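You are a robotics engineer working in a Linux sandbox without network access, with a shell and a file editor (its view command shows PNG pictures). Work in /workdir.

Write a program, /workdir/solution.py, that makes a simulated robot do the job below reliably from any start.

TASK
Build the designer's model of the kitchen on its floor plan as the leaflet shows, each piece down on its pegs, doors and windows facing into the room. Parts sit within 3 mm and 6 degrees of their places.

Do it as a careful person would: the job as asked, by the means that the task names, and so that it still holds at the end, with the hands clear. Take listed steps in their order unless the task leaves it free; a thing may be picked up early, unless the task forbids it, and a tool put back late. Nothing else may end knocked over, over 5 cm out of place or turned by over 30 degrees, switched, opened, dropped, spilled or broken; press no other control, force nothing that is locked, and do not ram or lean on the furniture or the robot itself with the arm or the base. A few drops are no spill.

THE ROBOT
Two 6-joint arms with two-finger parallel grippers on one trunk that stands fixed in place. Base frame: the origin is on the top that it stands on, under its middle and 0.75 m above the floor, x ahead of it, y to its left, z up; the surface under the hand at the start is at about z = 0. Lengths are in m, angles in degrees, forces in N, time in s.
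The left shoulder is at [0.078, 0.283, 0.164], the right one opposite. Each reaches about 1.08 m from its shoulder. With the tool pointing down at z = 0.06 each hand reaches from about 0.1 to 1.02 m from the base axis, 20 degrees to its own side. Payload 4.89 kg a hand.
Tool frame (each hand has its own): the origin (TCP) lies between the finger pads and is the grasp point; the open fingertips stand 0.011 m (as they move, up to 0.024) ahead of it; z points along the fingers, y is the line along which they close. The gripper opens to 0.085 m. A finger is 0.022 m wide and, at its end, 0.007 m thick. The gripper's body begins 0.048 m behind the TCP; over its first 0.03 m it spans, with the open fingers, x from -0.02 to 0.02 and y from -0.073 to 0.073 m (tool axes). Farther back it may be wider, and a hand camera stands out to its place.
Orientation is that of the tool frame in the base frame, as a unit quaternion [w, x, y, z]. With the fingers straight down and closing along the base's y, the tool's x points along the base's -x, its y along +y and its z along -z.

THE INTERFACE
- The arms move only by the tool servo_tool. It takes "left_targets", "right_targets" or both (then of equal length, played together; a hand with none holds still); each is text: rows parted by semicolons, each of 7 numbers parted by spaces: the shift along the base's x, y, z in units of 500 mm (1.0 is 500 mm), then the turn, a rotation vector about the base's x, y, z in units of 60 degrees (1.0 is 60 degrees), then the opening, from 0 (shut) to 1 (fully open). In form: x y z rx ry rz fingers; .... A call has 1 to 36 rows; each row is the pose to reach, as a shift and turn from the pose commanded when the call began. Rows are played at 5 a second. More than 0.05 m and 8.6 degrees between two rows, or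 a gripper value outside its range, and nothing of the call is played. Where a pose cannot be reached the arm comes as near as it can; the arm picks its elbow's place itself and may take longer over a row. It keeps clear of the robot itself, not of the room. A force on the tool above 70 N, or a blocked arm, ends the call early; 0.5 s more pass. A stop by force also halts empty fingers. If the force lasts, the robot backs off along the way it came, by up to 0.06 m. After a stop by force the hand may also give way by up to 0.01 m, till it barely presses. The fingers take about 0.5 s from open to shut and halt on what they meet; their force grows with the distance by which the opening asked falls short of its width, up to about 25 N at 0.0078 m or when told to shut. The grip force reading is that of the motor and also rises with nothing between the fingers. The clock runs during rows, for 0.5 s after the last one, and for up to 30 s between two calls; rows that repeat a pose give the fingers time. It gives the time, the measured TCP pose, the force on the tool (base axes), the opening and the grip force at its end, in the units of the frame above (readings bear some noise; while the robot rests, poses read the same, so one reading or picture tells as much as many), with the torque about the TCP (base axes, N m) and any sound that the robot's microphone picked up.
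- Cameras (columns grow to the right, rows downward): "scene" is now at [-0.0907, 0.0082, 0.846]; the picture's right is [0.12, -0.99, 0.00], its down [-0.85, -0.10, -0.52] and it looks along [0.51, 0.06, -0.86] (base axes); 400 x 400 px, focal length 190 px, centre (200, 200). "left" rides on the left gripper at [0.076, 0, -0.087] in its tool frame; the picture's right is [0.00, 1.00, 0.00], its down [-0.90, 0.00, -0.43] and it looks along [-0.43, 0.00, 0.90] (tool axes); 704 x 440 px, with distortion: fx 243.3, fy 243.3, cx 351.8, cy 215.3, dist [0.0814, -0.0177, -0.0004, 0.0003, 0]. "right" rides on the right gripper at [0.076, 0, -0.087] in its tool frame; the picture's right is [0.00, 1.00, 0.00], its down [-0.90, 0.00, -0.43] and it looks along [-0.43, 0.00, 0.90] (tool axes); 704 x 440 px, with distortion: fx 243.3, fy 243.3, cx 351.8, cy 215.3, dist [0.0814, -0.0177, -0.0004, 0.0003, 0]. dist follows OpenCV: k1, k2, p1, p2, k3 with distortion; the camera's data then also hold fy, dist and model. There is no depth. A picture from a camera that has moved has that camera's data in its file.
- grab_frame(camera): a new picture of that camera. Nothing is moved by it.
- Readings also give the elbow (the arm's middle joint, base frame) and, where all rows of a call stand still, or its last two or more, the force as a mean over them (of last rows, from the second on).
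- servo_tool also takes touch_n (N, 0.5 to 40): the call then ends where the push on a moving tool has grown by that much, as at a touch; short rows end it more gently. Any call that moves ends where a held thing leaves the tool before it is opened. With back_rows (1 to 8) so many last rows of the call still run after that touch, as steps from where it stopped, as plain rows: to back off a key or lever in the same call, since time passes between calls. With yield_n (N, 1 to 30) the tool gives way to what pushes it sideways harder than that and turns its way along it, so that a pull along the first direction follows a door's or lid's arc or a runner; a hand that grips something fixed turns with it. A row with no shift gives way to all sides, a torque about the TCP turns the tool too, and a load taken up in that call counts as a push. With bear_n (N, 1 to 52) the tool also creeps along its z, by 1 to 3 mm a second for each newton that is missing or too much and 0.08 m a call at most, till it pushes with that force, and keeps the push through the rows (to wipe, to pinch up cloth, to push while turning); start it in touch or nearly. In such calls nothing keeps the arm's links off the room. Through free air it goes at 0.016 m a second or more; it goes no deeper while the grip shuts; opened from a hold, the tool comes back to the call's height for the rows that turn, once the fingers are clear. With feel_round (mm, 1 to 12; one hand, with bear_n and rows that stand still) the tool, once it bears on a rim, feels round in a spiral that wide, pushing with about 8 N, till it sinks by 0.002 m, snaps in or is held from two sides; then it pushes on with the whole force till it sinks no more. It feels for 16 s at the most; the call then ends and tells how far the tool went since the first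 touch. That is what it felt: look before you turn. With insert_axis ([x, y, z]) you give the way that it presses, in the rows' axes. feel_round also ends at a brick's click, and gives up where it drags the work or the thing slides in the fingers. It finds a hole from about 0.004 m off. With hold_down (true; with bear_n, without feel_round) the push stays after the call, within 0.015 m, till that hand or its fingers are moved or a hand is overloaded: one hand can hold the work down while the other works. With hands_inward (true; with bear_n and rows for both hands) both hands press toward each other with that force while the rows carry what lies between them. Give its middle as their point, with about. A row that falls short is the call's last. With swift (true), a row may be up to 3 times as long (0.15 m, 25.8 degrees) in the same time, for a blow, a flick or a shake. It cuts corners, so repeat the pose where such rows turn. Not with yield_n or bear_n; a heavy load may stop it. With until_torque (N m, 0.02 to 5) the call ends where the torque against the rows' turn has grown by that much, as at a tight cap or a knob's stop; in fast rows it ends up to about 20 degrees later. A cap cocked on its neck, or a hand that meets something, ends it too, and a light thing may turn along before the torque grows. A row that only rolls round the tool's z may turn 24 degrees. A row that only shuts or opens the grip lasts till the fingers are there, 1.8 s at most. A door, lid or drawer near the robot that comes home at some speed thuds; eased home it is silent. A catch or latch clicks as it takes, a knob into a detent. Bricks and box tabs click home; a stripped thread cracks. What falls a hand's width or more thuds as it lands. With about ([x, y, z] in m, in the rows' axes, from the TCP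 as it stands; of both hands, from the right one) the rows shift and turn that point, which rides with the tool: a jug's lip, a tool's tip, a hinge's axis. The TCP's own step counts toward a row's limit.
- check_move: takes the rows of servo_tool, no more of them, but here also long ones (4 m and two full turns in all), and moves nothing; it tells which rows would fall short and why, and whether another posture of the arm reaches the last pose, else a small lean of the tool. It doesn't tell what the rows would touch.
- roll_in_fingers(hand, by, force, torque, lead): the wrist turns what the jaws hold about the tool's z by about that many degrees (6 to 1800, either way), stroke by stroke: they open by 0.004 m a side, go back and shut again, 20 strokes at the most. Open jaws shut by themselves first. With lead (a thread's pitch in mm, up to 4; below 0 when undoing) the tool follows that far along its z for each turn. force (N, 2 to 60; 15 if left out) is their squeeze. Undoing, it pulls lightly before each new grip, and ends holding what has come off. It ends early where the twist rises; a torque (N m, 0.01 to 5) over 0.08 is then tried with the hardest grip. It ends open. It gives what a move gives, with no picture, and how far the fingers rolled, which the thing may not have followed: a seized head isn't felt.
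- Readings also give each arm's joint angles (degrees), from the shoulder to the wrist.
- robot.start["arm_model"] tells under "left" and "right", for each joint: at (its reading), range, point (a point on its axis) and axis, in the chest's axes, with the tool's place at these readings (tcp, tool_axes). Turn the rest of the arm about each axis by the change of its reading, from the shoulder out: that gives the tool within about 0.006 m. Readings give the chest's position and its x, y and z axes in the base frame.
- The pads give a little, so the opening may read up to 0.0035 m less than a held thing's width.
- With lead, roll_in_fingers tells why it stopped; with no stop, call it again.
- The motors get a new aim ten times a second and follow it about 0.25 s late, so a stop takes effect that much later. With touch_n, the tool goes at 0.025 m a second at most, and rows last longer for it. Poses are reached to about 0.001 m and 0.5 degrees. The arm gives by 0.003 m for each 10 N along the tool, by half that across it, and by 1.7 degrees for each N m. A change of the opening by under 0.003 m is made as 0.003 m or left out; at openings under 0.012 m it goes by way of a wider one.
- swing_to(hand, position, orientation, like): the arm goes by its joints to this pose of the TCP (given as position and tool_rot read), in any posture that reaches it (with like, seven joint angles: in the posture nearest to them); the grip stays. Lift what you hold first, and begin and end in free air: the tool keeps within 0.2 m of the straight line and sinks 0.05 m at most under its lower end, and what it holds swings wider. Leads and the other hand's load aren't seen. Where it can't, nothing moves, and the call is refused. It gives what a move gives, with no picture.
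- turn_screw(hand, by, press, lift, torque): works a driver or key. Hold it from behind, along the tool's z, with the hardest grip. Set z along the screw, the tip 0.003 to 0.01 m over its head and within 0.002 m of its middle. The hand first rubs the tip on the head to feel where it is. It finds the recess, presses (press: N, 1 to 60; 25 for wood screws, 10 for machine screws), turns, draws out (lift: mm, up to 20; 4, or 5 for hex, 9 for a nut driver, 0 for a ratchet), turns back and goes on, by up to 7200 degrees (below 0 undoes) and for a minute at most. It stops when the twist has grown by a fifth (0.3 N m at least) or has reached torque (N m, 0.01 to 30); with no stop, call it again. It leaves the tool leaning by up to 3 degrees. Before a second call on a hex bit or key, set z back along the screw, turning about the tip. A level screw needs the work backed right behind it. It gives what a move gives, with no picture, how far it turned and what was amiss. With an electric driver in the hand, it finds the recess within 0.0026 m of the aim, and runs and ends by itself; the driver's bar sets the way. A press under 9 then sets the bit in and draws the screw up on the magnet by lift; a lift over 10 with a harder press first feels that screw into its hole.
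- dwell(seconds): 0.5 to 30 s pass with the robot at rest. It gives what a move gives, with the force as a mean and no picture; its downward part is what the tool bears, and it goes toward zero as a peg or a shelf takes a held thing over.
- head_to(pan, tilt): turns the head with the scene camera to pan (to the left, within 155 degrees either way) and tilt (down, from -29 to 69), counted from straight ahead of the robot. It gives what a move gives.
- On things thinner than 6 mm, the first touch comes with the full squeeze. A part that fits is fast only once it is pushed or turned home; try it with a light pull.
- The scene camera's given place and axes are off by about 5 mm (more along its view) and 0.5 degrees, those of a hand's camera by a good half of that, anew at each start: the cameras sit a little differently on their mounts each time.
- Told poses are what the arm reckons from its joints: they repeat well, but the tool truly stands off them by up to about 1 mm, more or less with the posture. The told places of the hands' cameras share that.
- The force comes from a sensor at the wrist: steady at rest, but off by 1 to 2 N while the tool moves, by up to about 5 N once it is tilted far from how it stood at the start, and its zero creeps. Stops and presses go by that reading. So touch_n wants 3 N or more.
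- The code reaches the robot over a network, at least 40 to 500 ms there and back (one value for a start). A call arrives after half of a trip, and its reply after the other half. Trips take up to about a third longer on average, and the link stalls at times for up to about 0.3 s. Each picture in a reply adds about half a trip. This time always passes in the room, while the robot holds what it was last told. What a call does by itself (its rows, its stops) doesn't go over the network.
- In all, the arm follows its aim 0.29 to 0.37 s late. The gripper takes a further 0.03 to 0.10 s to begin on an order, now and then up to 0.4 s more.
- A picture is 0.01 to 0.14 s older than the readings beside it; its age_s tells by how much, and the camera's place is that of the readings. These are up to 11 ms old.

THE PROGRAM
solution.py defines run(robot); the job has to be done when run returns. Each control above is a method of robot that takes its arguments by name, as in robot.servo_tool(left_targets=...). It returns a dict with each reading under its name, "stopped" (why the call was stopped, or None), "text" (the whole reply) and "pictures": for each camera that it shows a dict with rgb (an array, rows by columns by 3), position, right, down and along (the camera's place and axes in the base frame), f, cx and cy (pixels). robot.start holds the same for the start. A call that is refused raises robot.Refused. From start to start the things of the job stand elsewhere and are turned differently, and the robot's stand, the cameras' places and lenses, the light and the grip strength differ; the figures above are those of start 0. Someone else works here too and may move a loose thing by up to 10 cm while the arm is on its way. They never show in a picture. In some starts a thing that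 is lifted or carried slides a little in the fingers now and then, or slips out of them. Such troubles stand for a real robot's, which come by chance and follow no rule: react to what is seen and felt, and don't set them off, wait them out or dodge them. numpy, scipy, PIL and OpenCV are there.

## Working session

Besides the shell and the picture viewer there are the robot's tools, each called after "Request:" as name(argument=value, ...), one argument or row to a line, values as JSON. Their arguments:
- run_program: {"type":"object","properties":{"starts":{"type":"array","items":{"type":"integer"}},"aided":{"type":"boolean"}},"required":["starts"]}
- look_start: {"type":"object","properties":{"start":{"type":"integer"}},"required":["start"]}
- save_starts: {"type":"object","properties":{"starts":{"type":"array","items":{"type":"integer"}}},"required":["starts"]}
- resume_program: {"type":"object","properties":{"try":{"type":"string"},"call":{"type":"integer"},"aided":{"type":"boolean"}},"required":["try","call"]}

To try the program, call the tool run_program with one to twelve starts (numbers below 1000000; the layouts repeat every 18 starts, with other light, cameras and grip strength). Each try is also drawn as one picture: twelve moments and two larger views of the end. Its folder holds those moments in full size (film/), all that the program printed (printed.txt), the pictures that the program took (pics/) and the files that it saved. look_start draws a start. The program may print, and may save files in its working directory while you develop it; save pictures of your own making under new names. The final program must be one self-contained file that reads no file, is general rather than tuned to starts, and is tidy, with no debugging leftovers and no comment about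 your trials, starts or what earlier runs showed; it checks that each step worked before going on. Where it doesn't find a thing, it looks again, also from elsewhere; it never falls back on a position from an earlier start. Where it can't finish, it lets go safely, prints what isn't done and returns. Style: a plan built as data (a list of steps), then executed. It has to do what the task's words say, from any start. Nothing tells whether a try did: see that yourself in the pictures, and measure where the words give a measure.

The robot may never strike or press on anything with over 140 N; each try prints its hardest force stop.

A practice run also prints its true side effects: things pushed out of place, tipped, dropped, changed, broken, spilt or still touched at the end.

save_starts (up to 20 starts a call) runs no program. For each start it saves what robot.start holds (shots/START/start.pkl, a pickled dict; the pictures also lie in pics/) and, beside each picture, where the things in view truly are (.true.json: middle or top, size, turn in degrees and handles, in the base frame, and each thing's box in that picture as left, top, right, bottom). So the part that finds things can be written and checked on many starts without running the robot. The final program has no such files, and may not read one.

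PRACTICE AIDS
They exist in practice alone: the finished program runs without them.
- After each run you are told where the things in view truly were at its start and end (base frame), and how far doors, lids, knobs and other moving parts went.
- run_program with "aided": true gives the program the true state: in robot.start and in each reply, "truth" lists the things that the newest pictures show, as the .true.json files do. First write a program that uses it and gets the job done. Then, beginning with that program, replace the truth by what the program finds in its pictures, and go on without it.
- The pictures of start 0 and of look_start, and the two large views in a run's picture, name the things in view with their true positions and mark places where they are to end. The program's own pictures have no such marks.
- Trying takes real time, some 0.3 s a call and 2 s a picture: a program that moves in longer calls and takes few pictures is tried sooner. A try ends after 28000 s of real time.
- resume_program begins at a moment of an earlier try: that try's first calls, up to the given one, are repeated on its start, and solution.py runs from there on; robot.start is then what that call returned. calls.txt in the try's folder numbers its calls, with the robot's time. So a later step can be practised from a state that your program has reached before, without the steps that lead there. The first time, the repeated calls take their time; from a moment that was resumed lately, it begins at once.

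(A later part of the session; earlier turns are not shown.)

```bash
cd /workdir; cat dev/m_view.py dev/m_kit.py
```

```text
# ----------------------------------------------------------------------------
# Pictures, and fitting the edges of a known shape to them
# ----------------------------------------------------------------------------

def nudged(frame, values):
    """A pose moved along and turned about its own axes: three shifts, three turns."""
    return frame @ pose(values[:3], turn(values[3:6]))


class View:
    """A picture with its camera's pose, and what of it the robot itself covers."""

    def __init__(self, picture, mount=np.zeros(6), covers=()):
        self.rgb = picture["rgb"].astype(np.float32)
        self.focal = np.array([picture["f"], picture.get("fy", picture["f"])])
        self.centre = np.array([picture["cx"], picture["cy"]])
        self.lens = np.asarray(picture.get("dist", np.zeros(5)), float)
        axes = np.column_stack([picture["right"], picture["down"], picture["along"]])
        self.told = pose(picture["position"], Rotation.from_matrix(axes).as_matrix())
        self.camera = nudged(self.told, mount)
        self.free = self.uncovered(covers)

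    @property
    def eye(self):
        return self.camera[:3, 3]

    def uncovered(self, covers, coarse=4):
        rows, columns = self.rgb.shape[:2]
        grid = np.mgrid[:rows:coarse, :columns:coarse][::-1].transpose(1, 2, 0) + (coarse - 1) / 2
        matrix = np.array([[self.focal[0], 0, self.centre[0]], [0, self.focal[1], self.centre[1]], Z])
        flat = cv2.undistortPoints(grid.reshape(-1, 1, 2), matrix, self.lens).reshape(-1, 2)
        far = apply(self.camera, unit(np.column_stack([flat, np.ones(len(flat))])))
        covered = np.zeros(len(far), bool)
        for solid in covers:
            covered |= solid.hide(self.eye, far)
        covered = ndimage.binary_dilation(covered.reshape(grid.shape[:2]))
        free = ~np.kron(covered, np.ones((coarse, coarse), bool))[:rows, :columns]
        free[:3] = free[-3:] = free[:, :3] = free[:, -3:] = False
        return free

    def pixels(self, points):
        """Where points of the camera's own frame show; off the picture if they don't."""
        depth = points[..., 2]
        x, y = (points[..., i] / np.maximum(depth, 1e-6) for i in (0, 1))
        square = x * x + y * y
        shown = (depth > 0.01) & (square < 3.0)
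        square = np.minimum(square, 3.0)
        k1, k2, p1, p2, k3 = self.lens
        bulge = 1 + square * (k1 + square * (k2 + square * k3))
        bent = np.stack([x * bulge + 2 * p1 * x * y + p2 * (square + 2 * x * x),
                         y * bulge + 2 * p2 * x * y + p1 * (square + 2 * y * y)], axis=-1)
        return np.where(shown[..., None], bent * self.focal + self.centre, -50.0)

    def project(self, points):
        return self.pixels(apply(inv(self.camera), points))

    def shows(self, pixels):
        rows, columns = self.free.shape
        return self.free[np.clip(pixels[..., 1] + 0.5, 0, rows - 1).astype(int),
                         np.clip(pixels[..., 0] + 0.5, 0, columns - 1).astype(int)]

    def colours(self, pixels, how=cv2.INTER_CUBIC):
        maps = pixels.reshape(-1, pixels.shape[-2], 2).astype(np.float32)
        found = cv2.remap(self.rgb, maps, None, how, borderMode=cv2.BORDER_REPLICATE)
        return found.reshape(*pixels.shape[:-1], 3)

    def find_edges(self, pixels, normals, radius, rising):
        """Along each normal: the offset of the best edge within the radius, its strength and its log contrast."""
        steps = np.arange(-radius - 3, radius + 3.01, 0.5)
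        lines = pixels[:, None] + steps[:, None] * normals[:, None]
        sideways = (normals[:, ::-1] * [1, -1])[:, None]
        profile = sum(self.colours(lines + shift * sideways) for shift in (-1, 0, 1)) / 3
        slope = 2 * ndimage.gaussian_filter1d(profile, 1.3, axis=1, order=1)
        strength = np.where(rising[:, None], np.maximum(slope @ [0.2, 0.3, 0.5], 0), np.sqrt((slope ** 2).mean(2)))
        before, here, after = strength[:, 5:-7], strength[:, 6:-6], strength[:, 7:-5]
        offsets = steps[6:-6]
        peak = (here >= before) & (here > after)
        merit = peak * np.sqrt(here) * np.exp(-(offsets / radius) ** 2)
        best = np.arange(len(pixels)), merit.argmax(1)
        bend = np.minimum(before[best] - 2 * here[best] + after[best], -1e-6)
        fine = 0.25 * (before[best] - after[best]) / bend
        level = np.log(np.maximum(profile.mean(2), 3))
        contrast = np.clip(level[best[0], best[1] + 11] - level[best[0], best[1] + 1], -1.3, 1.3)
        return offsets[best[1]] + np.clip(fine, -0.25, 0.25), here[best] * peak[best], contrast


# Sorts of edges: a body's; the rim of a bright, flat area; an inked line round such an area.  The last
# two run counter-clockwise.  In a blurred picture an inked line shows some pixels to its bright side,
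# and any other edge some to its dark side for each unit of log contrast.
BODY, RIM, INK = range(3)
FAINT_EDGE, BLUR_SHIFTS, BLUR_DOUBTS = 2.0, np.array([0.6, 0.3]), (0.3, 0.15)


@dataclass
class Outline:
    """Sample points on a shape's edges, with each edge's direction and sort, and the shape's solid."""
    points: np.ndarray
    ways: np.ndarray
    sorts: np.ndarray
    solid: Boxes = field(default_factory=Boxes)

    @classmethod
    def of(cls, edges, step, sort):
        points, ways = [], []
        for start, end in np.asarray(edges, float):
            length = np.linalg.norm(end - start)
            inset = min(1.5 * MM, 0.3 * length) * unit(end - start)
            samples = spaced(start + inset, end - inset, min(step, max(length / 6, 2 * MM)))
            points += list(samples)
            ways += [unit(end - start)] * len(samples)
        return cls(np.reshape(points, (-1, 3)), np.reshape(ways, (-1, 3)), np.full(len(points), sort))

    @classmethod
    def of_blocks(cls, blocks, solid):
        """The outer edges of blocks that may adjoin each other."""
        edges = [(corners[i], corners[i | bit]) for corners in blocks.corners()
                 for bit in (4, 2, 1) for i in range(8) if not i & bit]
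        whole = cls.of(edges, 3 * MM, BODY)
        first, second = np.roll(whole.ways, 1, axis=1), np.roll(whole.ways, 2, axis=1)
        filled = sum((solid.distances(whole.points + 0.6 * MM * (a * first + b * second)) == 0).any(0)
                     for a in (-1, 1) for b in (-1, 1))
        return cls(whole.points[filled == 1], whole.ways[filled == 1], whole.sorts[filled == 1], solid)

    @classmethod
    def of_drum(cls, radius, height):
        """The two rims of an upright cylinder."""
        spokes = np.array([turn(angle * Z) @ X for angle in range(0, 360, 12)])
        core = Boxes([height / 2 * Z] * 6, [turn(angle * Z) for angle in range(0, 90, 15)],
                     [(0.7 * radius, 0.7 * radius, height / 2)] * 6)
        return cls(np.vstack([radius * spokes, radius * spokes + height * Z]), np.tile(np.cross(Z, spokes), (2, 1)),
                   np.full(2 * len(spokes), BODY), core)

    def __add__(self, other):
        return Outline(np.vstack([self.points, other.points]), np.vstack([self.ways, other.ways]),
                       np.r_[self.sorts, other.sorts], self.solid + other.solid)

    def at(self, frame):
        return Outline(apply(frame, self.points), self.ways @ frame[:3, :3].T, self.sorts, self.solid.at(frame))

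    def only(self, chosen):
        return Outline(self.points[chosen], self.ways[chosen], self.sorts[chosen], self.solid)

    def seen(self, view, frame, others):
        """The samples that a view shows of the shape at a pose."""
        points = apply(frame, self.points)
        index = np.flatnonzero(view.shows(view.project(points)))
        blockers = self.solid.grown(-0.15 * MM).at(frame) + others
        return index[~blockers.hide(view.eye, points[index])]


@dataclass
class Match:
    """What one view says about an outline: for each sample, where the edge was found."""
    view: View
    index: np.ndarray
    normals: np.ndarray
    found: np.ndarray
    strength: np.ndarray
    blur: np.ndarray         # how each of the two blur shifts bears on each sample
    misses: np.ndarray = None

    @property
    def hits(self):
        return (self.strength > FAINT_EDGE) & (np.abs(self.misses) < 1.0)


def match_edges(outline, view, frame, others, radius, shift):
    index = outline.seen(view, frame, others)
    points = apply(frame, outline.points[index])
    pixels = view.project(points)
    tangents = view.project(points + MM * outline.ways[index] @ frame[:3, :3].T) - pixels
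    scale = MM * view.focal[0] / np.linalg.norm(points - view.eye, axis=1)
    keep = np.linalg.norm(tangents, axis=1) > 0.3 * scale
    index, pixels, normals = index[keep], pixels[keep] + shift, unit(tangents[keep])[:, ::-1] * [1, -1]
    if len(index) < 3:
        return None
    offsets, strength, contrast = view.find_edges(pixels, normals, radius, outline.sorts[index] != BODY)
    inked = outline.sorts[index] == INK
    return Match(view, index, normals, pixels + offsets[:, None] * normals, strength,
                 np.column_stack([inked, -contrast * ~inked]))


def fit_outline(outline, views, frame_for, doubts, radii, others=Boxes(), slack=1e-3):
    """Adjust values, which start at zero, till the outline lies on the pictures' edges.

    frame_for(values, view) is the shape's pose as that view sees it; doubts tell how far each value may
    well be off, and slack how many pixels each picture may be; radii are the search widths, in pixels,
    of the successive rounds.  Returns the values, their covariance and the last round's matches.
    """
    count, steps = len(doubts), np.diag(doubts) * 1e-3
    doubts = np.r_[doubts, BLUR_DOUBTS, np.full(2 * len(views), slack)]
    values, stiffness, matches = np.zeros(len(doubts)), np.diag(doubts ** -2), []

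    def misses_at(trial):
        return np.concatenate([((m.view.project(apply(frame_for(trial, m.view), outline.points[m.index])) - m.found)
                                * m.normals).sum(1) + m.blur @ BLUR_SHIFTS for m in matches])

    for radius in radii:
        matches = [match_edges(outline, view, frame_for(values[:count], view), others, radius, shift)
                   for view, shift in zip(views, values[count + 2:].reshape(-1, 2))]
        matches = [m for m in matches if m]
        if not matches:
            break
        misses = misses_at(values[:count])
        plain = np.vstack([np.hstack([m.blur] + [m.normals * (view is m.view) for view in views]) for m in matches])
        slopes = np.column_stack([(misses_at(values[:count] + step) - misses) / step.sum() for step in steps] + [plain])
        misses += plain @ values[count:]
        trust = np.clip((np.concatenate([m.strength for m in matches]) - FAINT_EDGE) / 6, 0, 1)
        change = np.zeros(len(doubts))
        for softness in np.array([0.5, 0.3, 0.2, 0.15, 0.15]) * radius + 0.15:
            weights = trust / (1 + ((misses + slopes @ change) / softness) ** 2) ** 2
            stiffness = slopes.T @ (weights[:, None] * slopes) + np.diag(doubts ** -2)
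            change = -np.linalg.solve(stiffness, slopes.T @ (weights * misses) + values / doubts ** 2)
        values = values + change
        ends = np.cumsum([len(m.index) for m in matches])[:-1]
        for m, part in zip(matches, np.split(misses + slopes @ change, ends)):
            m.misses = part
    return values[:count], np.linalg.inv(stiffness)[:count, :count], matches


def share_hit(matches):
    """The share of the expected edge points that were found in place."""
    return np.concatenate([m.hits for m in matches]).mean() if matches else 0.0


@dataclass
class Fit:
    """A fitted pose, with the covariance of its six values."""
    pose: np.ndarray
    covariance: np.ndarray
    hits: np.ndarray         # for each expected edge point, whether it was found in place
    axes: np.ndarray         # and along which of the shape's axes its edge runs

    @property
    def count(self):
        return len(self.hits)

    @property
    def share(self):
        return self.hits.sum() / max(self.count, 1)

    @property
    def merit(self):
        """The share, taken with doubt where few points show."""
        return self.hits.sum() / (self.count + 12)

    @property
    def even_share(self):
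        """The share, with the short edges counting about as much as the long ones."""
        weights = 1 / (np.bincount(self.axes)[self.axes] + 10)
        return weights @ self.hits / max(weights.sum(), 1e-6)


def fit_pose(outline, views, guess, doubts, radii, others=Boxes(), about=(0, 0, 0), slack=1e-3):
    """Fit a shape's whole pose; the doubts are along and about its own axes, at a point of it."""
    def frame_for(values, _=None):
        return nudged(guess @ pose(about), values) @ pose(np.negative(about))

    values, covariance, matches = fit_outline(outline, views, frame_for, doubts, radii, others, slack)
    index = [k for m in matches for k in m.index]
    return Fit(frame_for(values), covariance, np.array([hit for m in matches for hit in m.hits], bool),
               np.abs(outline.ways[index]).argmax(1))


def slid(frame, values):
    """A pose shifted on the table and turned about the vertical."""
    return pose(frame[:3, 3] + [values[0], values[1], 0], turn(values[2] * Z) @ frame[:3, :3])


CELL = 2 * MM


def grid_over(x0, x1, y0, y1):
    """Points of a level plane: x runs with the columns and y with the rows."""
    return np.dstack(np.meshgrid(np.arange(x0, x1, CELL), np.arange(y0, y1, CELL))).astype(np.float32)


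def edge_field(views, height, grid):
    """Edges at a height on which the views agree, as complex numbers at twice their normal's angle."""
    points = np.dstack([grid, np.full(grid.shape[:2], height, np.float32)])
    total, weight = np.zeros(grid.shape[:2], np.complex64), np.full(grid.shape[:2], 0.5, np.float32)
    for view in views:
        coarse = view.project(points[::4, ::4]).astype(np.float32)
        near = (np.linalg.norm(points[::4, ::4] - view.eye, axis=2) < 0.55) & view.shows(coarse)
        if not near.any():
            continue
        part = tuple(slice(4 * span.start, 4 * span.stop) for span in ndimage.find_objects(near.astype(int))[0])
        pixels = view.project(points[part])
        level = cv2.GaussianBlur(np.log(view.colours(pixels, cv2.INTER_LINEAR) + 12), (0, 0), 0.6)
        slope = cv2.Sobel(level, -1, 1, 0, scale=1 / 8) + 1j * cv2.Sobel(level, -1, 0, 1, scale=1 / 8)
        square = (slope ** 2).sum(2) / 3
        shown = cv2.erode(view.shows(pixels).astype(np.uint8), np.ones((5, 5)))
        total[part] += shown * square / (cv2.dilate(np.abs(square), np.ones((3, 3))) + 0.04 ** 2)
        weight[part] += shown
    return total / weight


class Turned:
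    """An edge field laid anew along a yaw, for scoring rectangles that are turned that way."""

    def __init__(self, edges, grid, yaw):
        rows, columns = edges.shape
        self.yaw, axes = yaw, turn(yaw * Z)[:2, :2]
        corners = np.array([(0, 0), (columns, 0), (0, rows), (columns, rows)]) @ axes
        first, size = corners.min(0), np.ptp(corners, axis=0).astype(int) + 1
        self.frame = flat_pose(*(grid[0, 0] + CELL * axes @ first), 0, yaw)
        across = (edges * np.exp(-2j * np.radians(yaw))).real.astype(np.float32)
        self.across = cv2.warpAffine(across, np.column_stack([axes, axes @ first]), tuple(size),
                                     flags=cv2.INTER_LINEAR | cv2.WARP_INVERSE_MAP)

    def sides(self, x0, x1, y0, y1):
        """For each cell as the origin: how well each side of a rectangle, in mm, lies on an edge."""
        x0, x1, y0, y1 = np.multiply((x0, x1, y0, y1), MM / CELL)
        along_y = cv2.blur(self.across, (1, int(y1 - y0 - 1) | 1))
        along_x = cv2.blur(-self.across, (int(x1 - x0 - 1) | 1, 1))
        x, y = (x0 + x1) / 2, (y0 + y1) / 2
        return [cv2.warpAffine(image, np.array([(1, 0, -dx), (0, 1, -dy)]), image.shape[::-1])
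                for image, dx, dy in ((along_y, x0, y), (along_y, x1, y), (along_x, x, y0), (along_x, x, y1))]

    def place(self, row, column):
        return self.frame @ pose((column * CELL, row * CELL, 0))


# ----------------------------------------------------------------------------
# The kit and the plan, in mm.  The floor plan's frame lies under the plate's middle, with x to the
# right and y to the back wall; a piece's frame lies under its middle and, once built, has those axes.
# ----------------------------------------------------------------------------

PLATE_SPAN, PLATE_TOP, SHEET_INSET, PEG = (-178, 178, -131, 131), 20, 0.85, 6
NEAR, RIGHT, LEFT = (0, -1, 0), (1, 0, 0), (-1, 0, 0)


def pair(x, y, about=(0, 0)):
    return (about[0] - x, about[1] - y), (about[0] + x, about[1] + y)


def peg_boxes(places, height):
    return Boxes.spanning(*[(x - 2, x + 2, y - 2, y + 2, height, height + PEG) for x, y in places])


def spots(columns, rows, width, height):
    """Marks of one size on a face, as seen from outside: to the right of its middle line, and up."""
    return tuple((x, y, width, height) for x in columns for y in rows)


@dataclass(frozen=True, eq=False)
class Kind:
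    """A kind of piece."""
    name: str
    size: tuple
    holes: tuple
    pegs: tuple = ()
    front: tuple = None      # the side with doors or windows
    marks: tuple = ()        # the dark knobs, seams and panes on that side
    parts: tuple = ()        # its blocks, if it is more than one plain block
    fittings: tuple = ()     # what else stands out from it
    lopsided: bool = False   # it has no front, but its pegs or blocks tell one end from the other
    speckled: bool = None    # whether it is, where that alone tells it from another kind
    round: bool = False
    racked: bool = False     # it comes standing on a peg strip

    def half(self):
        return np.multiply(self.size, MM / 2)

    def middle(self):
        return self.half * Z

    def hole_points(self):
        return np.array([(x, y, 0) for x, y in self.holes]) * MM

    def blocks(self):
        x, y, z = self.size
        return Boxes.spanning(*(self.parts or [(-x / 2, x / 2, -y / 2, y / 2, 0, z)]))

    def solid(self):
        return self.blocks + peg_boxes(self.pegs, self.size[2]) + Boxes.spanning(*self.fittings)

    def outline(self):
        if self.round:
            return Outline.of_drum(self.half[0], (self.size[2] - 1) * MM)
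        return Outline.of_blocks(self.blocks, self.solid)

    @property
    def free_turns(self):
        """The turns about its upright axis that leave it the same."""
        return range(0, 360, 30) if self.round else (0,) if self.front or self.lopsided else (0, 180)


CHEST = Kind("drawer chest", (79, 33, 50), pair(25, 0), pair(25, 0, (0, 7.5)), NEAR,
             spots((-19.7, 19.7), (12, 26.3, 40.6), 8, 2))
FRIDGE = Kind("fridge", (50, 42, 98), pair(14, 0), pair(14, 0), NEAR, ((-14, 60.5, 10, 16), (-4, 51, 1, 94)))
NICHE = Kind("beadboard niche", (79, 18, 27), pair(25, 0), pair(25, 0), NEAR,
             spots(range(-36, 37, 4), (13.5,), 0.5, 27))
CUPBOARD = Kind("fridge cupboard", (50, 42, 32), pair(14, 0), (), NEAR, spots((-4, 4), (5.7,), 2, 2) + ((0, 16, 0.3, 30),))
PANTRY = Kind("pantry", (27, 33, 125), pair(0, 8), ((0, 0),), NEAR, spots((0,), (43.5, 55.5), 2, 2))
CHINA = Kind("china cupboard", (79, 22, 47), pair(25, 0, (0, 2)), (), NEAR,
             spots((-29.6, -9.9, 9.9, 29.6), (23.5,), 13.5, 40))
CROWN = Kind("crown molding", (136, 33, 12), pair(54.5, 0), speckled=False)
KNEE_WALL = Kind("knee wall", (106, 20, 58), pair(35, 0), pair(35, 0))
ISLAND_BASE = Kind("island base", (48, 118, 43), pair(0, 40), pair(0, 40), RIGHT,
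                   spots((-38.7, 0, 38.7), (36.6,), 6.5, 2) + spots((-38.7, 0, 38.7), (27.5,), 2, 2))
SINK_UNIT = Kind("sink unit", (32, 133, 41), pair(0, 45), pair(0, 45), RIGHT,
                 spots((-49.8, -16.6, 16.6, 49.8), (34.8,), 6, 2) + spots((-49.8, -16.6, 16.6, 49.8), (25.7,), 2, 2))
BALUSTRADE = Kind("balustrade", (106, 12, 52), pair(35, 0), lopsided=True,
                  parts=((-41, 53, -6, 6, 43, 51.5), (-53, 53, -7, 7, 0, 9.5), (-53, -41, -6, 6, 9.5, 58)),
                  fittings=((-41, 52, -2, 2, 9.5, 43),))
ISLAND_TOP = Kind("island top", (55, 126, 10), pair(0, 40))
COUNTER = Kind("sink counter", (34, 135, 10), pair(0, 45), pair(0, 7, (-2, 48)), lopsided=True, speckled=True,
               fittings=((-15, -1, -2, 2, 10, 24),))
BIN = Kind("pedal bin", (16, 16, 23), ((0, 0),), round=True)
MICROWAVE = Kind("microwave", (20, 28, 17), pair(0, 7), (), RIGHT,
                 spots((-13.2, 6, 13.2), (8.5,), 1.6, 17) + spots((0,), (1, 16), 28, 2))
ARCH = Kind("arch", (116, 12, 140), pair(48, 0), racked=True,
            parts=((-58, 58, -6, 6, 113, 140), (-58, -38, -6, 6, 0, 113), (38, 58, -6, 6, 0, 113)),
            fittings=((-38, 38, -5.5, 5.5, 100, 113),))
HUTCH_WALL = Kind("hutch wall", (224, 12, 140), pair(85, 0), racked=True)
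PATIO_WALL = Kind("patio door wall", (12, 236, 125), pair(0, 90), (), LEFT, spots((-27, 27), (56.5,), 50, 99), racked=True)
WINDOW_WALL = Kind("window wall", (12, 236, 110), pair(0, 90), (), RIGHT, spots((-75.5, -45.5, -15.5), (80,), 26, 32),
                   racked=True)


@dataclass(frozen=True, eq=False)
class Step:
    """Put a piece of a kind down on its pegs, with its frame at a point of the floor plan's frame."""
    kind: Kind
    at: tuple

    @property
    def pose(self):
        return pose(np.multiply(self.at, MM))

    @property
    def footprint(self):
        (x, y, _), (width, depth, _) = self.at, self.kind.size
        return x - width / 2, x + width / 2, y - depth / 2, y + depth / 2


PLAN = [
    # leaflet step 2
    Step(CHEST, (89.4, 95.3, 20)), Step(FRIDGE, (-6, 90.8, 20)),
    # leaflet step 3
    Step(NICHE, (89.4, 102.8, 70)), Step(CUPBOARD, (-6, 90.8, 118)),
    # leaflet step 4
    Step(PANTRY, (35, 95.3, 20)), Step(CHINA, (89.4, 100.8, 97)), Step(PANTRY, (143.9, 95.3, 20)),
    # leaflet step 5
    Step(CROWN, (89.4, 95.3, 145)),
    # leaflet step 6
    Step(KNEE_WALL, (104.6, -109, 20)), Step(ISLAND_BASE, (-32.8, -55.2, 20)), Step(SINK_UNIT, (-140.6, -51.2, 20)),
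    # leaflet step 7
    Step(BALUSTRADE, (104.6, -109, 78)), Step(ISLAND_TOP, (-32.8, -55.2, 63)), Step(COUNTER, (-140.6, -51.2, 61)),
    # leaflet step 8
    Step(BIN, (-139.8, 61.8, 20)), Step(MICROWAVE, (-142.6, -3.2, 71)),
    # leaflet step 9
    Step(ARCH, (-113.3, 119, 20)), Step(HUTCH_WALL, (59.3, 119, 20)),
    # leaflet step 10
    Step(PATIO_WALL, (165.1, -6, 20)), Step(WINDOW_WALL, (-165.1, -6, 20)),
]
```

```bash
cd /workdir; cat dev/m_floor.py dev/m_face.py dev/m_detect.py
```

```text
# ----------------------------------------------------------------------------
# The floor plan and the leaflet
# ----------------------------------------------------------------------------

def rectangle(x0, x1, y0, y1, z):
    """The edges of a level rectangle, given in mm, counter-clockwise."""
    corners = np.array([(x0, y0, z), (x1, y0, z), (x1, y1, z), (x0, y1, z)]) * MM
    return list(zip(corners, np.roll(corners, -1, axis=0)))


def plate_outline(footprints):
    """The floor plan's sheet, whose drawing is shrunk with it to lie just inside the plate's edges."""
    shrink = 1 - SHEET_INSET / np.abs(PLATE_SPAN)
    inked = [edge for span in footprints for edge in rectangle(*span * shrink, PLATE_TOP)]
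    return Outline.of(rectangle(*PLATE_SPAN * shrink, PLATE_TOP), 4 * MM, RIM) + Outline.of(inked, 4 * MM, INK)


FOOTPRINTS = [step.footprint for step in PLAN if step.at[2] == PLATE_TOP]
LARGE_FOOTPRINTS = [(x0, x1, y0, y1) for x0, x1, y0, y1 in FOOTPRINTS if min(x1 - x0, y1 - y0) > 18 and max(x1 - x0, y1 - y0) > 40]
PLATE_ROUGH, PLATE_FINE = plate_outline(LARGE_FOOTPRINTS), plate_outline(FOOTPRINTS)
LEAFLET_LEAN = pose((0, 0, 6.5 * MM), turn(60 * X))
LEAFLET_OUTLINE = Outline.of(rectangle(-210, 210, 0, 269, 0), 8 * MM, RIM)
LEAFLET_SOLID = (Boxes.spanning((-211, 211, -2, 271, -8, 1)).at(LEAFLET_LEAN)
                 + Boxes.spanning((-211, 211, -2, 180, 0, 8), (-170, 170, 60, 180, 0, 100)))


def spot_plate(views):
    """The plate's rough pose: where its rim and its large footprints show best."""
    grid = grid_over(-0.05, 0.75, -0.42, 0.42)
    edges, best = edge_field(views, PLATE_TOP * MM, grid), (-np.inf, None)
    for yaw in range(0, 360, 2):
        laid = Turned(edges, grid, yaw)
        scores = sum(sum(laid.sides(*span)) for span in [PLATE_SPAN, *LARGE_FOOTPRINTS])
        if scores.max() > best[0]:
            best = scores.max(), laid.place(*np.unravel_index(scores.argmax(), scores.shape))
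    return best[1]


def calibrate(views, floor, mount):
    """The plate's pose and one camera's error on its mount, from views at several yaws and first guesses."""
    doubts = [10 * MM, 10 * MM, 3] + [4 * MM] * 3 + [0.5] * 3
    for outline, radii in (PLATE_ROUGH, (3, 2) if mount.any() else (10, 8, 5, 3)), (PLATE_FINE, (2, 1.5, 1.5)):
        def as_seen(values, view):
            return view.camera @ inv(nudged(view.told, mount + values[3:])) @ slid(floor, values)

        values, _, matches = fit_outline(outline, views, as_seen, doubts, radii)
        floor, mount = slid(floor, values), mount + values[3:]
    return floor, mount, share_hit(matches)


def find_leaflet(views, floor):
    """The pose of the leaflet's lower edge, looked for behind the plate."""
    best = -1, None
    for x, y in itertools.product((-0.04, -0.013, 0.013, 0.04), (0.15, 0.175, 0.2)):
        guess = floor @ pose((x, y, 0))
        values, _, matches = fit_outline(LEAFLET_OUTLINE, views, lambda v, _: slid(guess, v) @ LEAFLET_LEAN,
                                         [0.03, 0.03, 6], (20, 12, 8, 5, 3))
        best = max(best, (share_hit(matches), slid(guess, values)), key=lambda found: found[0])
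    return best[1]


# ----------------------------------------------------------------------------
# Telling a piece's sides apart by its doors, pegs and holes
# ----------------------------------------------------------------------------

FACE_CELL = 0.5 * MM
DARK, TAN = np.array([-1.0, 0, 0]), np.array([1.0, 0, -1])


def band_passed(image, shown):
    """What is left of a face's picture without its shading."""
    weight = shown.astype(np.float32)
    for _ in range(2):
        blurred, total = (cv2.GaussianBlur(layer.astype(np.float32), (0, 0), 6) for layer in (image * weight, weight))
        image = (image - blurred / np.maximum(total, 1e-3)) * weight
    return image


class Face:
    """One side of a kind of piece, with marks (x, y, width, height in mm about its middle) of a tint."""

    def __init__(self, kind, normal, marks=(), tint=DARK, lift=0.0):
        self.normal, self.tint = np.asarray(normal, float), tint
        up = Y if self.normal[2] else Z
        right = np.cross(up, self.normal)
        xs, ys = (np.arange(MM - abs(way @ kind.half), abs(way @ kind.half) - MM, FACE_CELL) for way in (right, up))
        self.middle = kind.middle + self.normal * (kind.half + lift)
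        self.points = self.middle + xs[:, None] * right + ys[:, None, None] * up
        self.inset = np.minimum(abs(right @ kind.half) - np.abs(xs), abs(up @ kind.half) - np.abs(ys)[:, None])
        self.pattern = np.zeros(self.inset.shape, np.float32)
        for x, y, width, height in np.multiply(marks, MM):
            cover_x, cover_y = (np.clip((size / 2 - np.abs(cells - at)) / FACE_CELL + 0.5, 0, min(1, size / FACE_CELL))
                                for cells, at, size in ((xs, x, width), (ys, y, height)))
            self.pattern = np.maximum(self.pattern, np.outer(cover_y, cover_x))

    def picture(self, frame, view, others):
        """The face as a view shows it, in log colours; which cells show; the cells to a pixel along each axis."""
        points = apply(frame, self.points)
        pixels = view.project(points)
        facing = unit(view.eye - points) @ frame[:3, :3] @ self.normal
        coarse = points[::4, ::4]
        hidden = others.grown(2.5 * MM).hide(view.eye, coarse.reshape(-1, 3)).reshape(coarse.shape[:2])
        shown = view.shows(pixels) & (facing > 0.15) & ~np.kron(hidden, np.ones((4, 4), bool))[:len(points), :points.shape[1]]
        if not shown.any():
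            return np.zeros(points.shape), shown, None
        steps = np.stack([np.median(np.gradient(pixels, axis=axis)[shown], axis=0) for axis in (0, 1)], axis=1)
        grain = np.linalg.norm(np.linalg.pinv(steps), axis=1)
        shown &= self.inset > FACE_CELL * 1.5 * grain.max()
        return np.log(np.maximum(view.colours(pixels), 0) + 20), shown, grain

    def evidence(self, frame, view, others):
        """Above zero if the view shows the marks on the face, below if it shows that they aren't there."""
        colours, shown, grain = self.picture(frame, view, others)
        if shown.sum() < 100:
            return 0.0
        seen = band_passed(ndimage.gaussian_filter(colours @ self.tint, 0.5 * grain), shown)
        expected = band_passed(ndimage.gaussian_filter(self.pattern, grain), shown)
        near = shown & ndimage.maximum_filter(np.abs(expected) > 0.3 * np.abs(expected).max(), 13)
        expected = (expected * near).astype(np.float32)
        agreement = cv2.matchTemplate(np.pad(seen, 3).astype(np.float32), expected, cv2.TM_CCORR).max()
        likeness = agreement / (np.linalg.norm(expected) * np.linalg.norm(seen[near]) + 1e-6)
        clearness = np.clip(np.linalg.norm(expected) / np.sqrt(grain.prod()) - 0.2, 0, 1.5)
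        return (likeness - 0.47) * clearness * min(1, near.sum() / grain.prod() / 150)


@functools.lru_cache(maxsize=None)
def marked_faces(kind):
    """A kind's underside with its holes, its top if it has pegs, and its front if it has one."""
    faces = [Face(kind, -Z, [(-x, y, 4.5, 4.5) for x, y in kind.holes])]
    if kind.pegs:
        faces.append(Face(kind, Z, [(x, y, 4, 4) for x, y in kind.pegs], TAN, PEG * MM / 2))
    if kind.front:
        faces.append(Face(kind, kind.front, [(x, y - kind.size[2] / 2, *size) for x, y, *size in kind.marks]))
    return faces


def lookalikes(piece):
    """The poses that a piece may have, given only the room that it takes."""
    kind = piece.kind
    turns = [np.eye(3)] if len(kind.free_turns) > 1 else [np.eye(3), turn(180 * Z)]
    if piece.tumbled:
        turns += [turn(180 * X) @ first for first in turns]
    return [piece.pose @ pose(kind.middle, axes) @ pose(-kind.middle) for axes in turns]


def telling_faces(piece):
    return marked_faces(piece.kind)[0 if piece.tumbled else -1:]


def face_piece(piece, views, others):
    """Give a piece the likeliest of its lookalike poses, and note whether the views leave a doubt."""
    kind, poses = piece.kind, lookalikes(piece)
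    scores = np.zeros(len(poses))
    for view in nearest_views(views, piece.middle, 8) if len(poses) > 1 else ():
        fits = [fit_pose(kind.outline, [view], frame, (MM, MM, MM, 0.1, 0.1, 0.5), (2, 1.5), others) for frame in poses]
        if max(fit.share for fit in fits) > LEAST_SHARE:
            scores += [sum(face.evidence(fit.pose, view, others) for face in telling_faces(piece))
                       + 2 * fit.share * (kind.lopsided and bool(kind.parts)) for fit in fits]
    piece.pose = poses[scores.argmax()]
    piece.faced = len(poses) == 1 or np.diff(np.sort(scores))[-1] > 0.4
    piece.scores = scores


# ----------------------------------------------------------------------------
# Finding the pieces
# ----------------------------------------------------------------------------

SURE_SHARE, LEAST_SHARE = 0.72, 0.58
RACK_TOP, SLACK = 8 * MM, 0.5


@dataclass(eq=False)
class Piece:
    kind: Kind
    pose: np.ndarray
    share: float = 0.0       # how much of its outline the pictures bore out
    sure: bool = False       # whether it is known to be there
    level: bool = True       # whether it rests flat on the table or on its strip
    tumbled: bool = False    # whether it may have any side up
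    faced: bool = False      # whether its pose is known to be the right one of those that look alike

    @property
    def solid(self):
        return self.kind.solid.at(self.pose)

    @property
    def middle(self):
        return apply(self.pose, self.kind.middle)

    @property
    def up(self):
        """The axis of its own that points most nearly up."""
        axis = np.abs(self.pose[2, :3]).argmax()
        return np.sign(self.pose[2, axis]) * np.eye(3)[axis]

    @property
    def rack(self):
        """The peg strip that it stands on, if any."""
        if not self.kind.racked or self.tumbled or self.pose[2, 3] < RACK_TOP / 2:
            return Boxes()
        x, y = (127, 26) if self.kind.size[0] > self.kind.size[1] else (26, 127)
        return Boxes.spanning((-x, x, -y, y, -RACK_TOP / MM, PEG)).at(self.pose)

    def overlaps(self, solid):
        return self.kind.blocks.at(self.pose).gap(solid) < -2.5 * MM

    def fits_among(self, pieces):
        return not any(self.overlaps(other.solid) or self.overlaps(other.rack.widened(-8 * MM)) for other in pieces)


def solid_of(pieces):
    return sum((piece.solid for piece in pieces), Boxes())


def spot_tops(views, grid, height, width, depth, count):
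    """Likely poses of a level rectangle of a size in mm at a height."""
    edges, found = edge_field(views, height, grid), []
    for yaw in np.arange(0, 180, 2 if max(width, depth) > 100 else 4):
        laid = Turned(edges, grid, yaw)
        sides = laid.sides(-width / 2, width / 2, -depth / 2, depth / 2)
        scores = sum(sides) / 8 + functools.reduce(np.minimum, sides) / 2
        rows, columns = np.nonzero((scores > 0.08) & (scores == cv2.dilate(scores, np.ones((5, 5)))))
        for k in np.argsort(-scores[rows, columns])[:count]:
            found.append((scores[rows[k], columns[k]], laid.place(rows[k], columns[k])))
    kept = []
    for _, place in sorted(found, key=lambda item: -item[0]):
        if len(kept) < count and all(np.linalg.norm(place[:2, 3] - other[:2, 3]) > 8 * MM for other in kept):
            kept.append(place)
    return kept


def guesses(kind, views, grid, level, attitude=np.eye(3), count=30):
    """Where a piece of a kind may be, resting in an attitude on a level."""
    width, depth, height = np.abs(attitude @ kind.size)
    resting = pose((level + height * MM / 2) * Z, attitude) @ pose(-kind.middle)
    return [place @ resting for place in spot_tops(views, grid, level + height * MM, width, depth, count)]


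def span_round(point, reach):
    return np.repeat(point[:2], 2) + [-reach, reach, -reach, reach]


def nearest_views(views, point, count):
    showing = [view for view in views if view.shows(view.project(point[None]))[0]]
    return sorted(showing, key=lambda view: np.linalg.norm(view.eye - point))[:count]


def is_speckled(piece, views, others):
    face, spreads = Face(piece.kind, Z * np.sign(piece.pose[2, 2] + 0.5)), []
    for view in nearest_views(views, piece.middle, 3):
        colours, shown, _ = face.picture(piece.pose, view, others)
        if shown.mean() > 0.3:
            spreads.append(np.median(np.abs(band_passed(colours.mean(2), shown))[shown]))
    return bool(spreads) and np.median(spreads) > 0.018


def settle(piece):
    """Lay a piece flat on the table if it seems to be very nearly so."""
    up, height = piece.pose[:3, :3] @ piece.up, abs(piece.up @ piece.kind.half)
    if up[2] > np.cos(np.radians(3)) and abs(piece.middle[2] - height) < 2.5 * MM:
        axes = turn(np.degrees(np.cross(up, Z))) @ piece.pose[:3, :3]
        piece.pose, piece.level = pose((*piece.middle[:2], height), axes) @ pose(-piece.kind.middle), True


def fit_loose(piece, views, others):
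    """Move a piece to where the views show it, and rate the fit."""
    kind, upright = piece.kind, np.abs(piece.up)
    free = np.r_[1 - upright, upright] + 1e-3 if piece.level else 1
    fit = fit_pose(kind.outline, nearest_views(views, piece.middle, 7), piece.pose,
                   np.repeat([3 * MM, 4], 3) * free, (5, 3, 2, 1.5)[piece.level:], others, kind.middle, SLACK)
    piece.pose, piece.share = fit.pose, fit.merit
    if kind.speckled is not None and not piece.sure and is_speckled(piece, views, others) != kind.speckled:
        piece.share /= 2
    if not piece.level:
        settle(piece)


def choose_pieces(candidates, wanted, views, known, may_be):
    """The candidates that fit best and don't overlap, one for each wanted kind; and the rest, the best first."""
    chosen = []
    for _ in range(3):
        for piece in candidates:
            fit_loose(piece, views, known + solid_of(other for other in chosen if not piece.overlaps(other.solid)))
        candidates = [piece for piece in candidates if piece.share > 0.4 and may_be(piece)]
        candidates.sort(key=lambda piece: -piece.share)
        chosen, open_kinds = [], list(wanted)
        for piece in candidates:
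            if piece.share > LEAST_SHARE and piece.kind in open_kinds and piece.fits_among(chosen):
                chosen.append(piece)
                open_kinds.remove(piece.kind)
    return chosen, [piece for piece in candidates if piece not in chosen]


def has_moved(piece, view, others):
    """Whether a view shows that a piece isn't in its place, or shows it clearly better somewhere near."""
    def glance(frame, radii):
        return fit_pose(piece.kind.outline, [view], frame, (2 * MM, 2 * MM, MM, 0.2, 0.2, 2), radii, others,
                        piece.kind.middle)

    here = glance(piece.pose, (3, 2, 1.5))
    if here.count < 20 or here.share > SURE_SHARE:
        return False
    places = guesses(piece.kind, [view], grid_over(*span_round(piece.middle, 0.18)), piece.pose[2, 3], count=12)
    places = [place for place in places if piece.up[2] > 0 and not Piece(piece.kind, place).overlaps(others)]
    rivals = [glance(place, (4, 2.5, 1.5)) for place in places[:6]]
    return here.share < 0.3 or any(rival.merit > here.share + 0.13 for rival in rivals
                                   if np.linalg.norm(rival.pose[:2, 3] - here.pose[:2, 3]) > 4 * MM)
```

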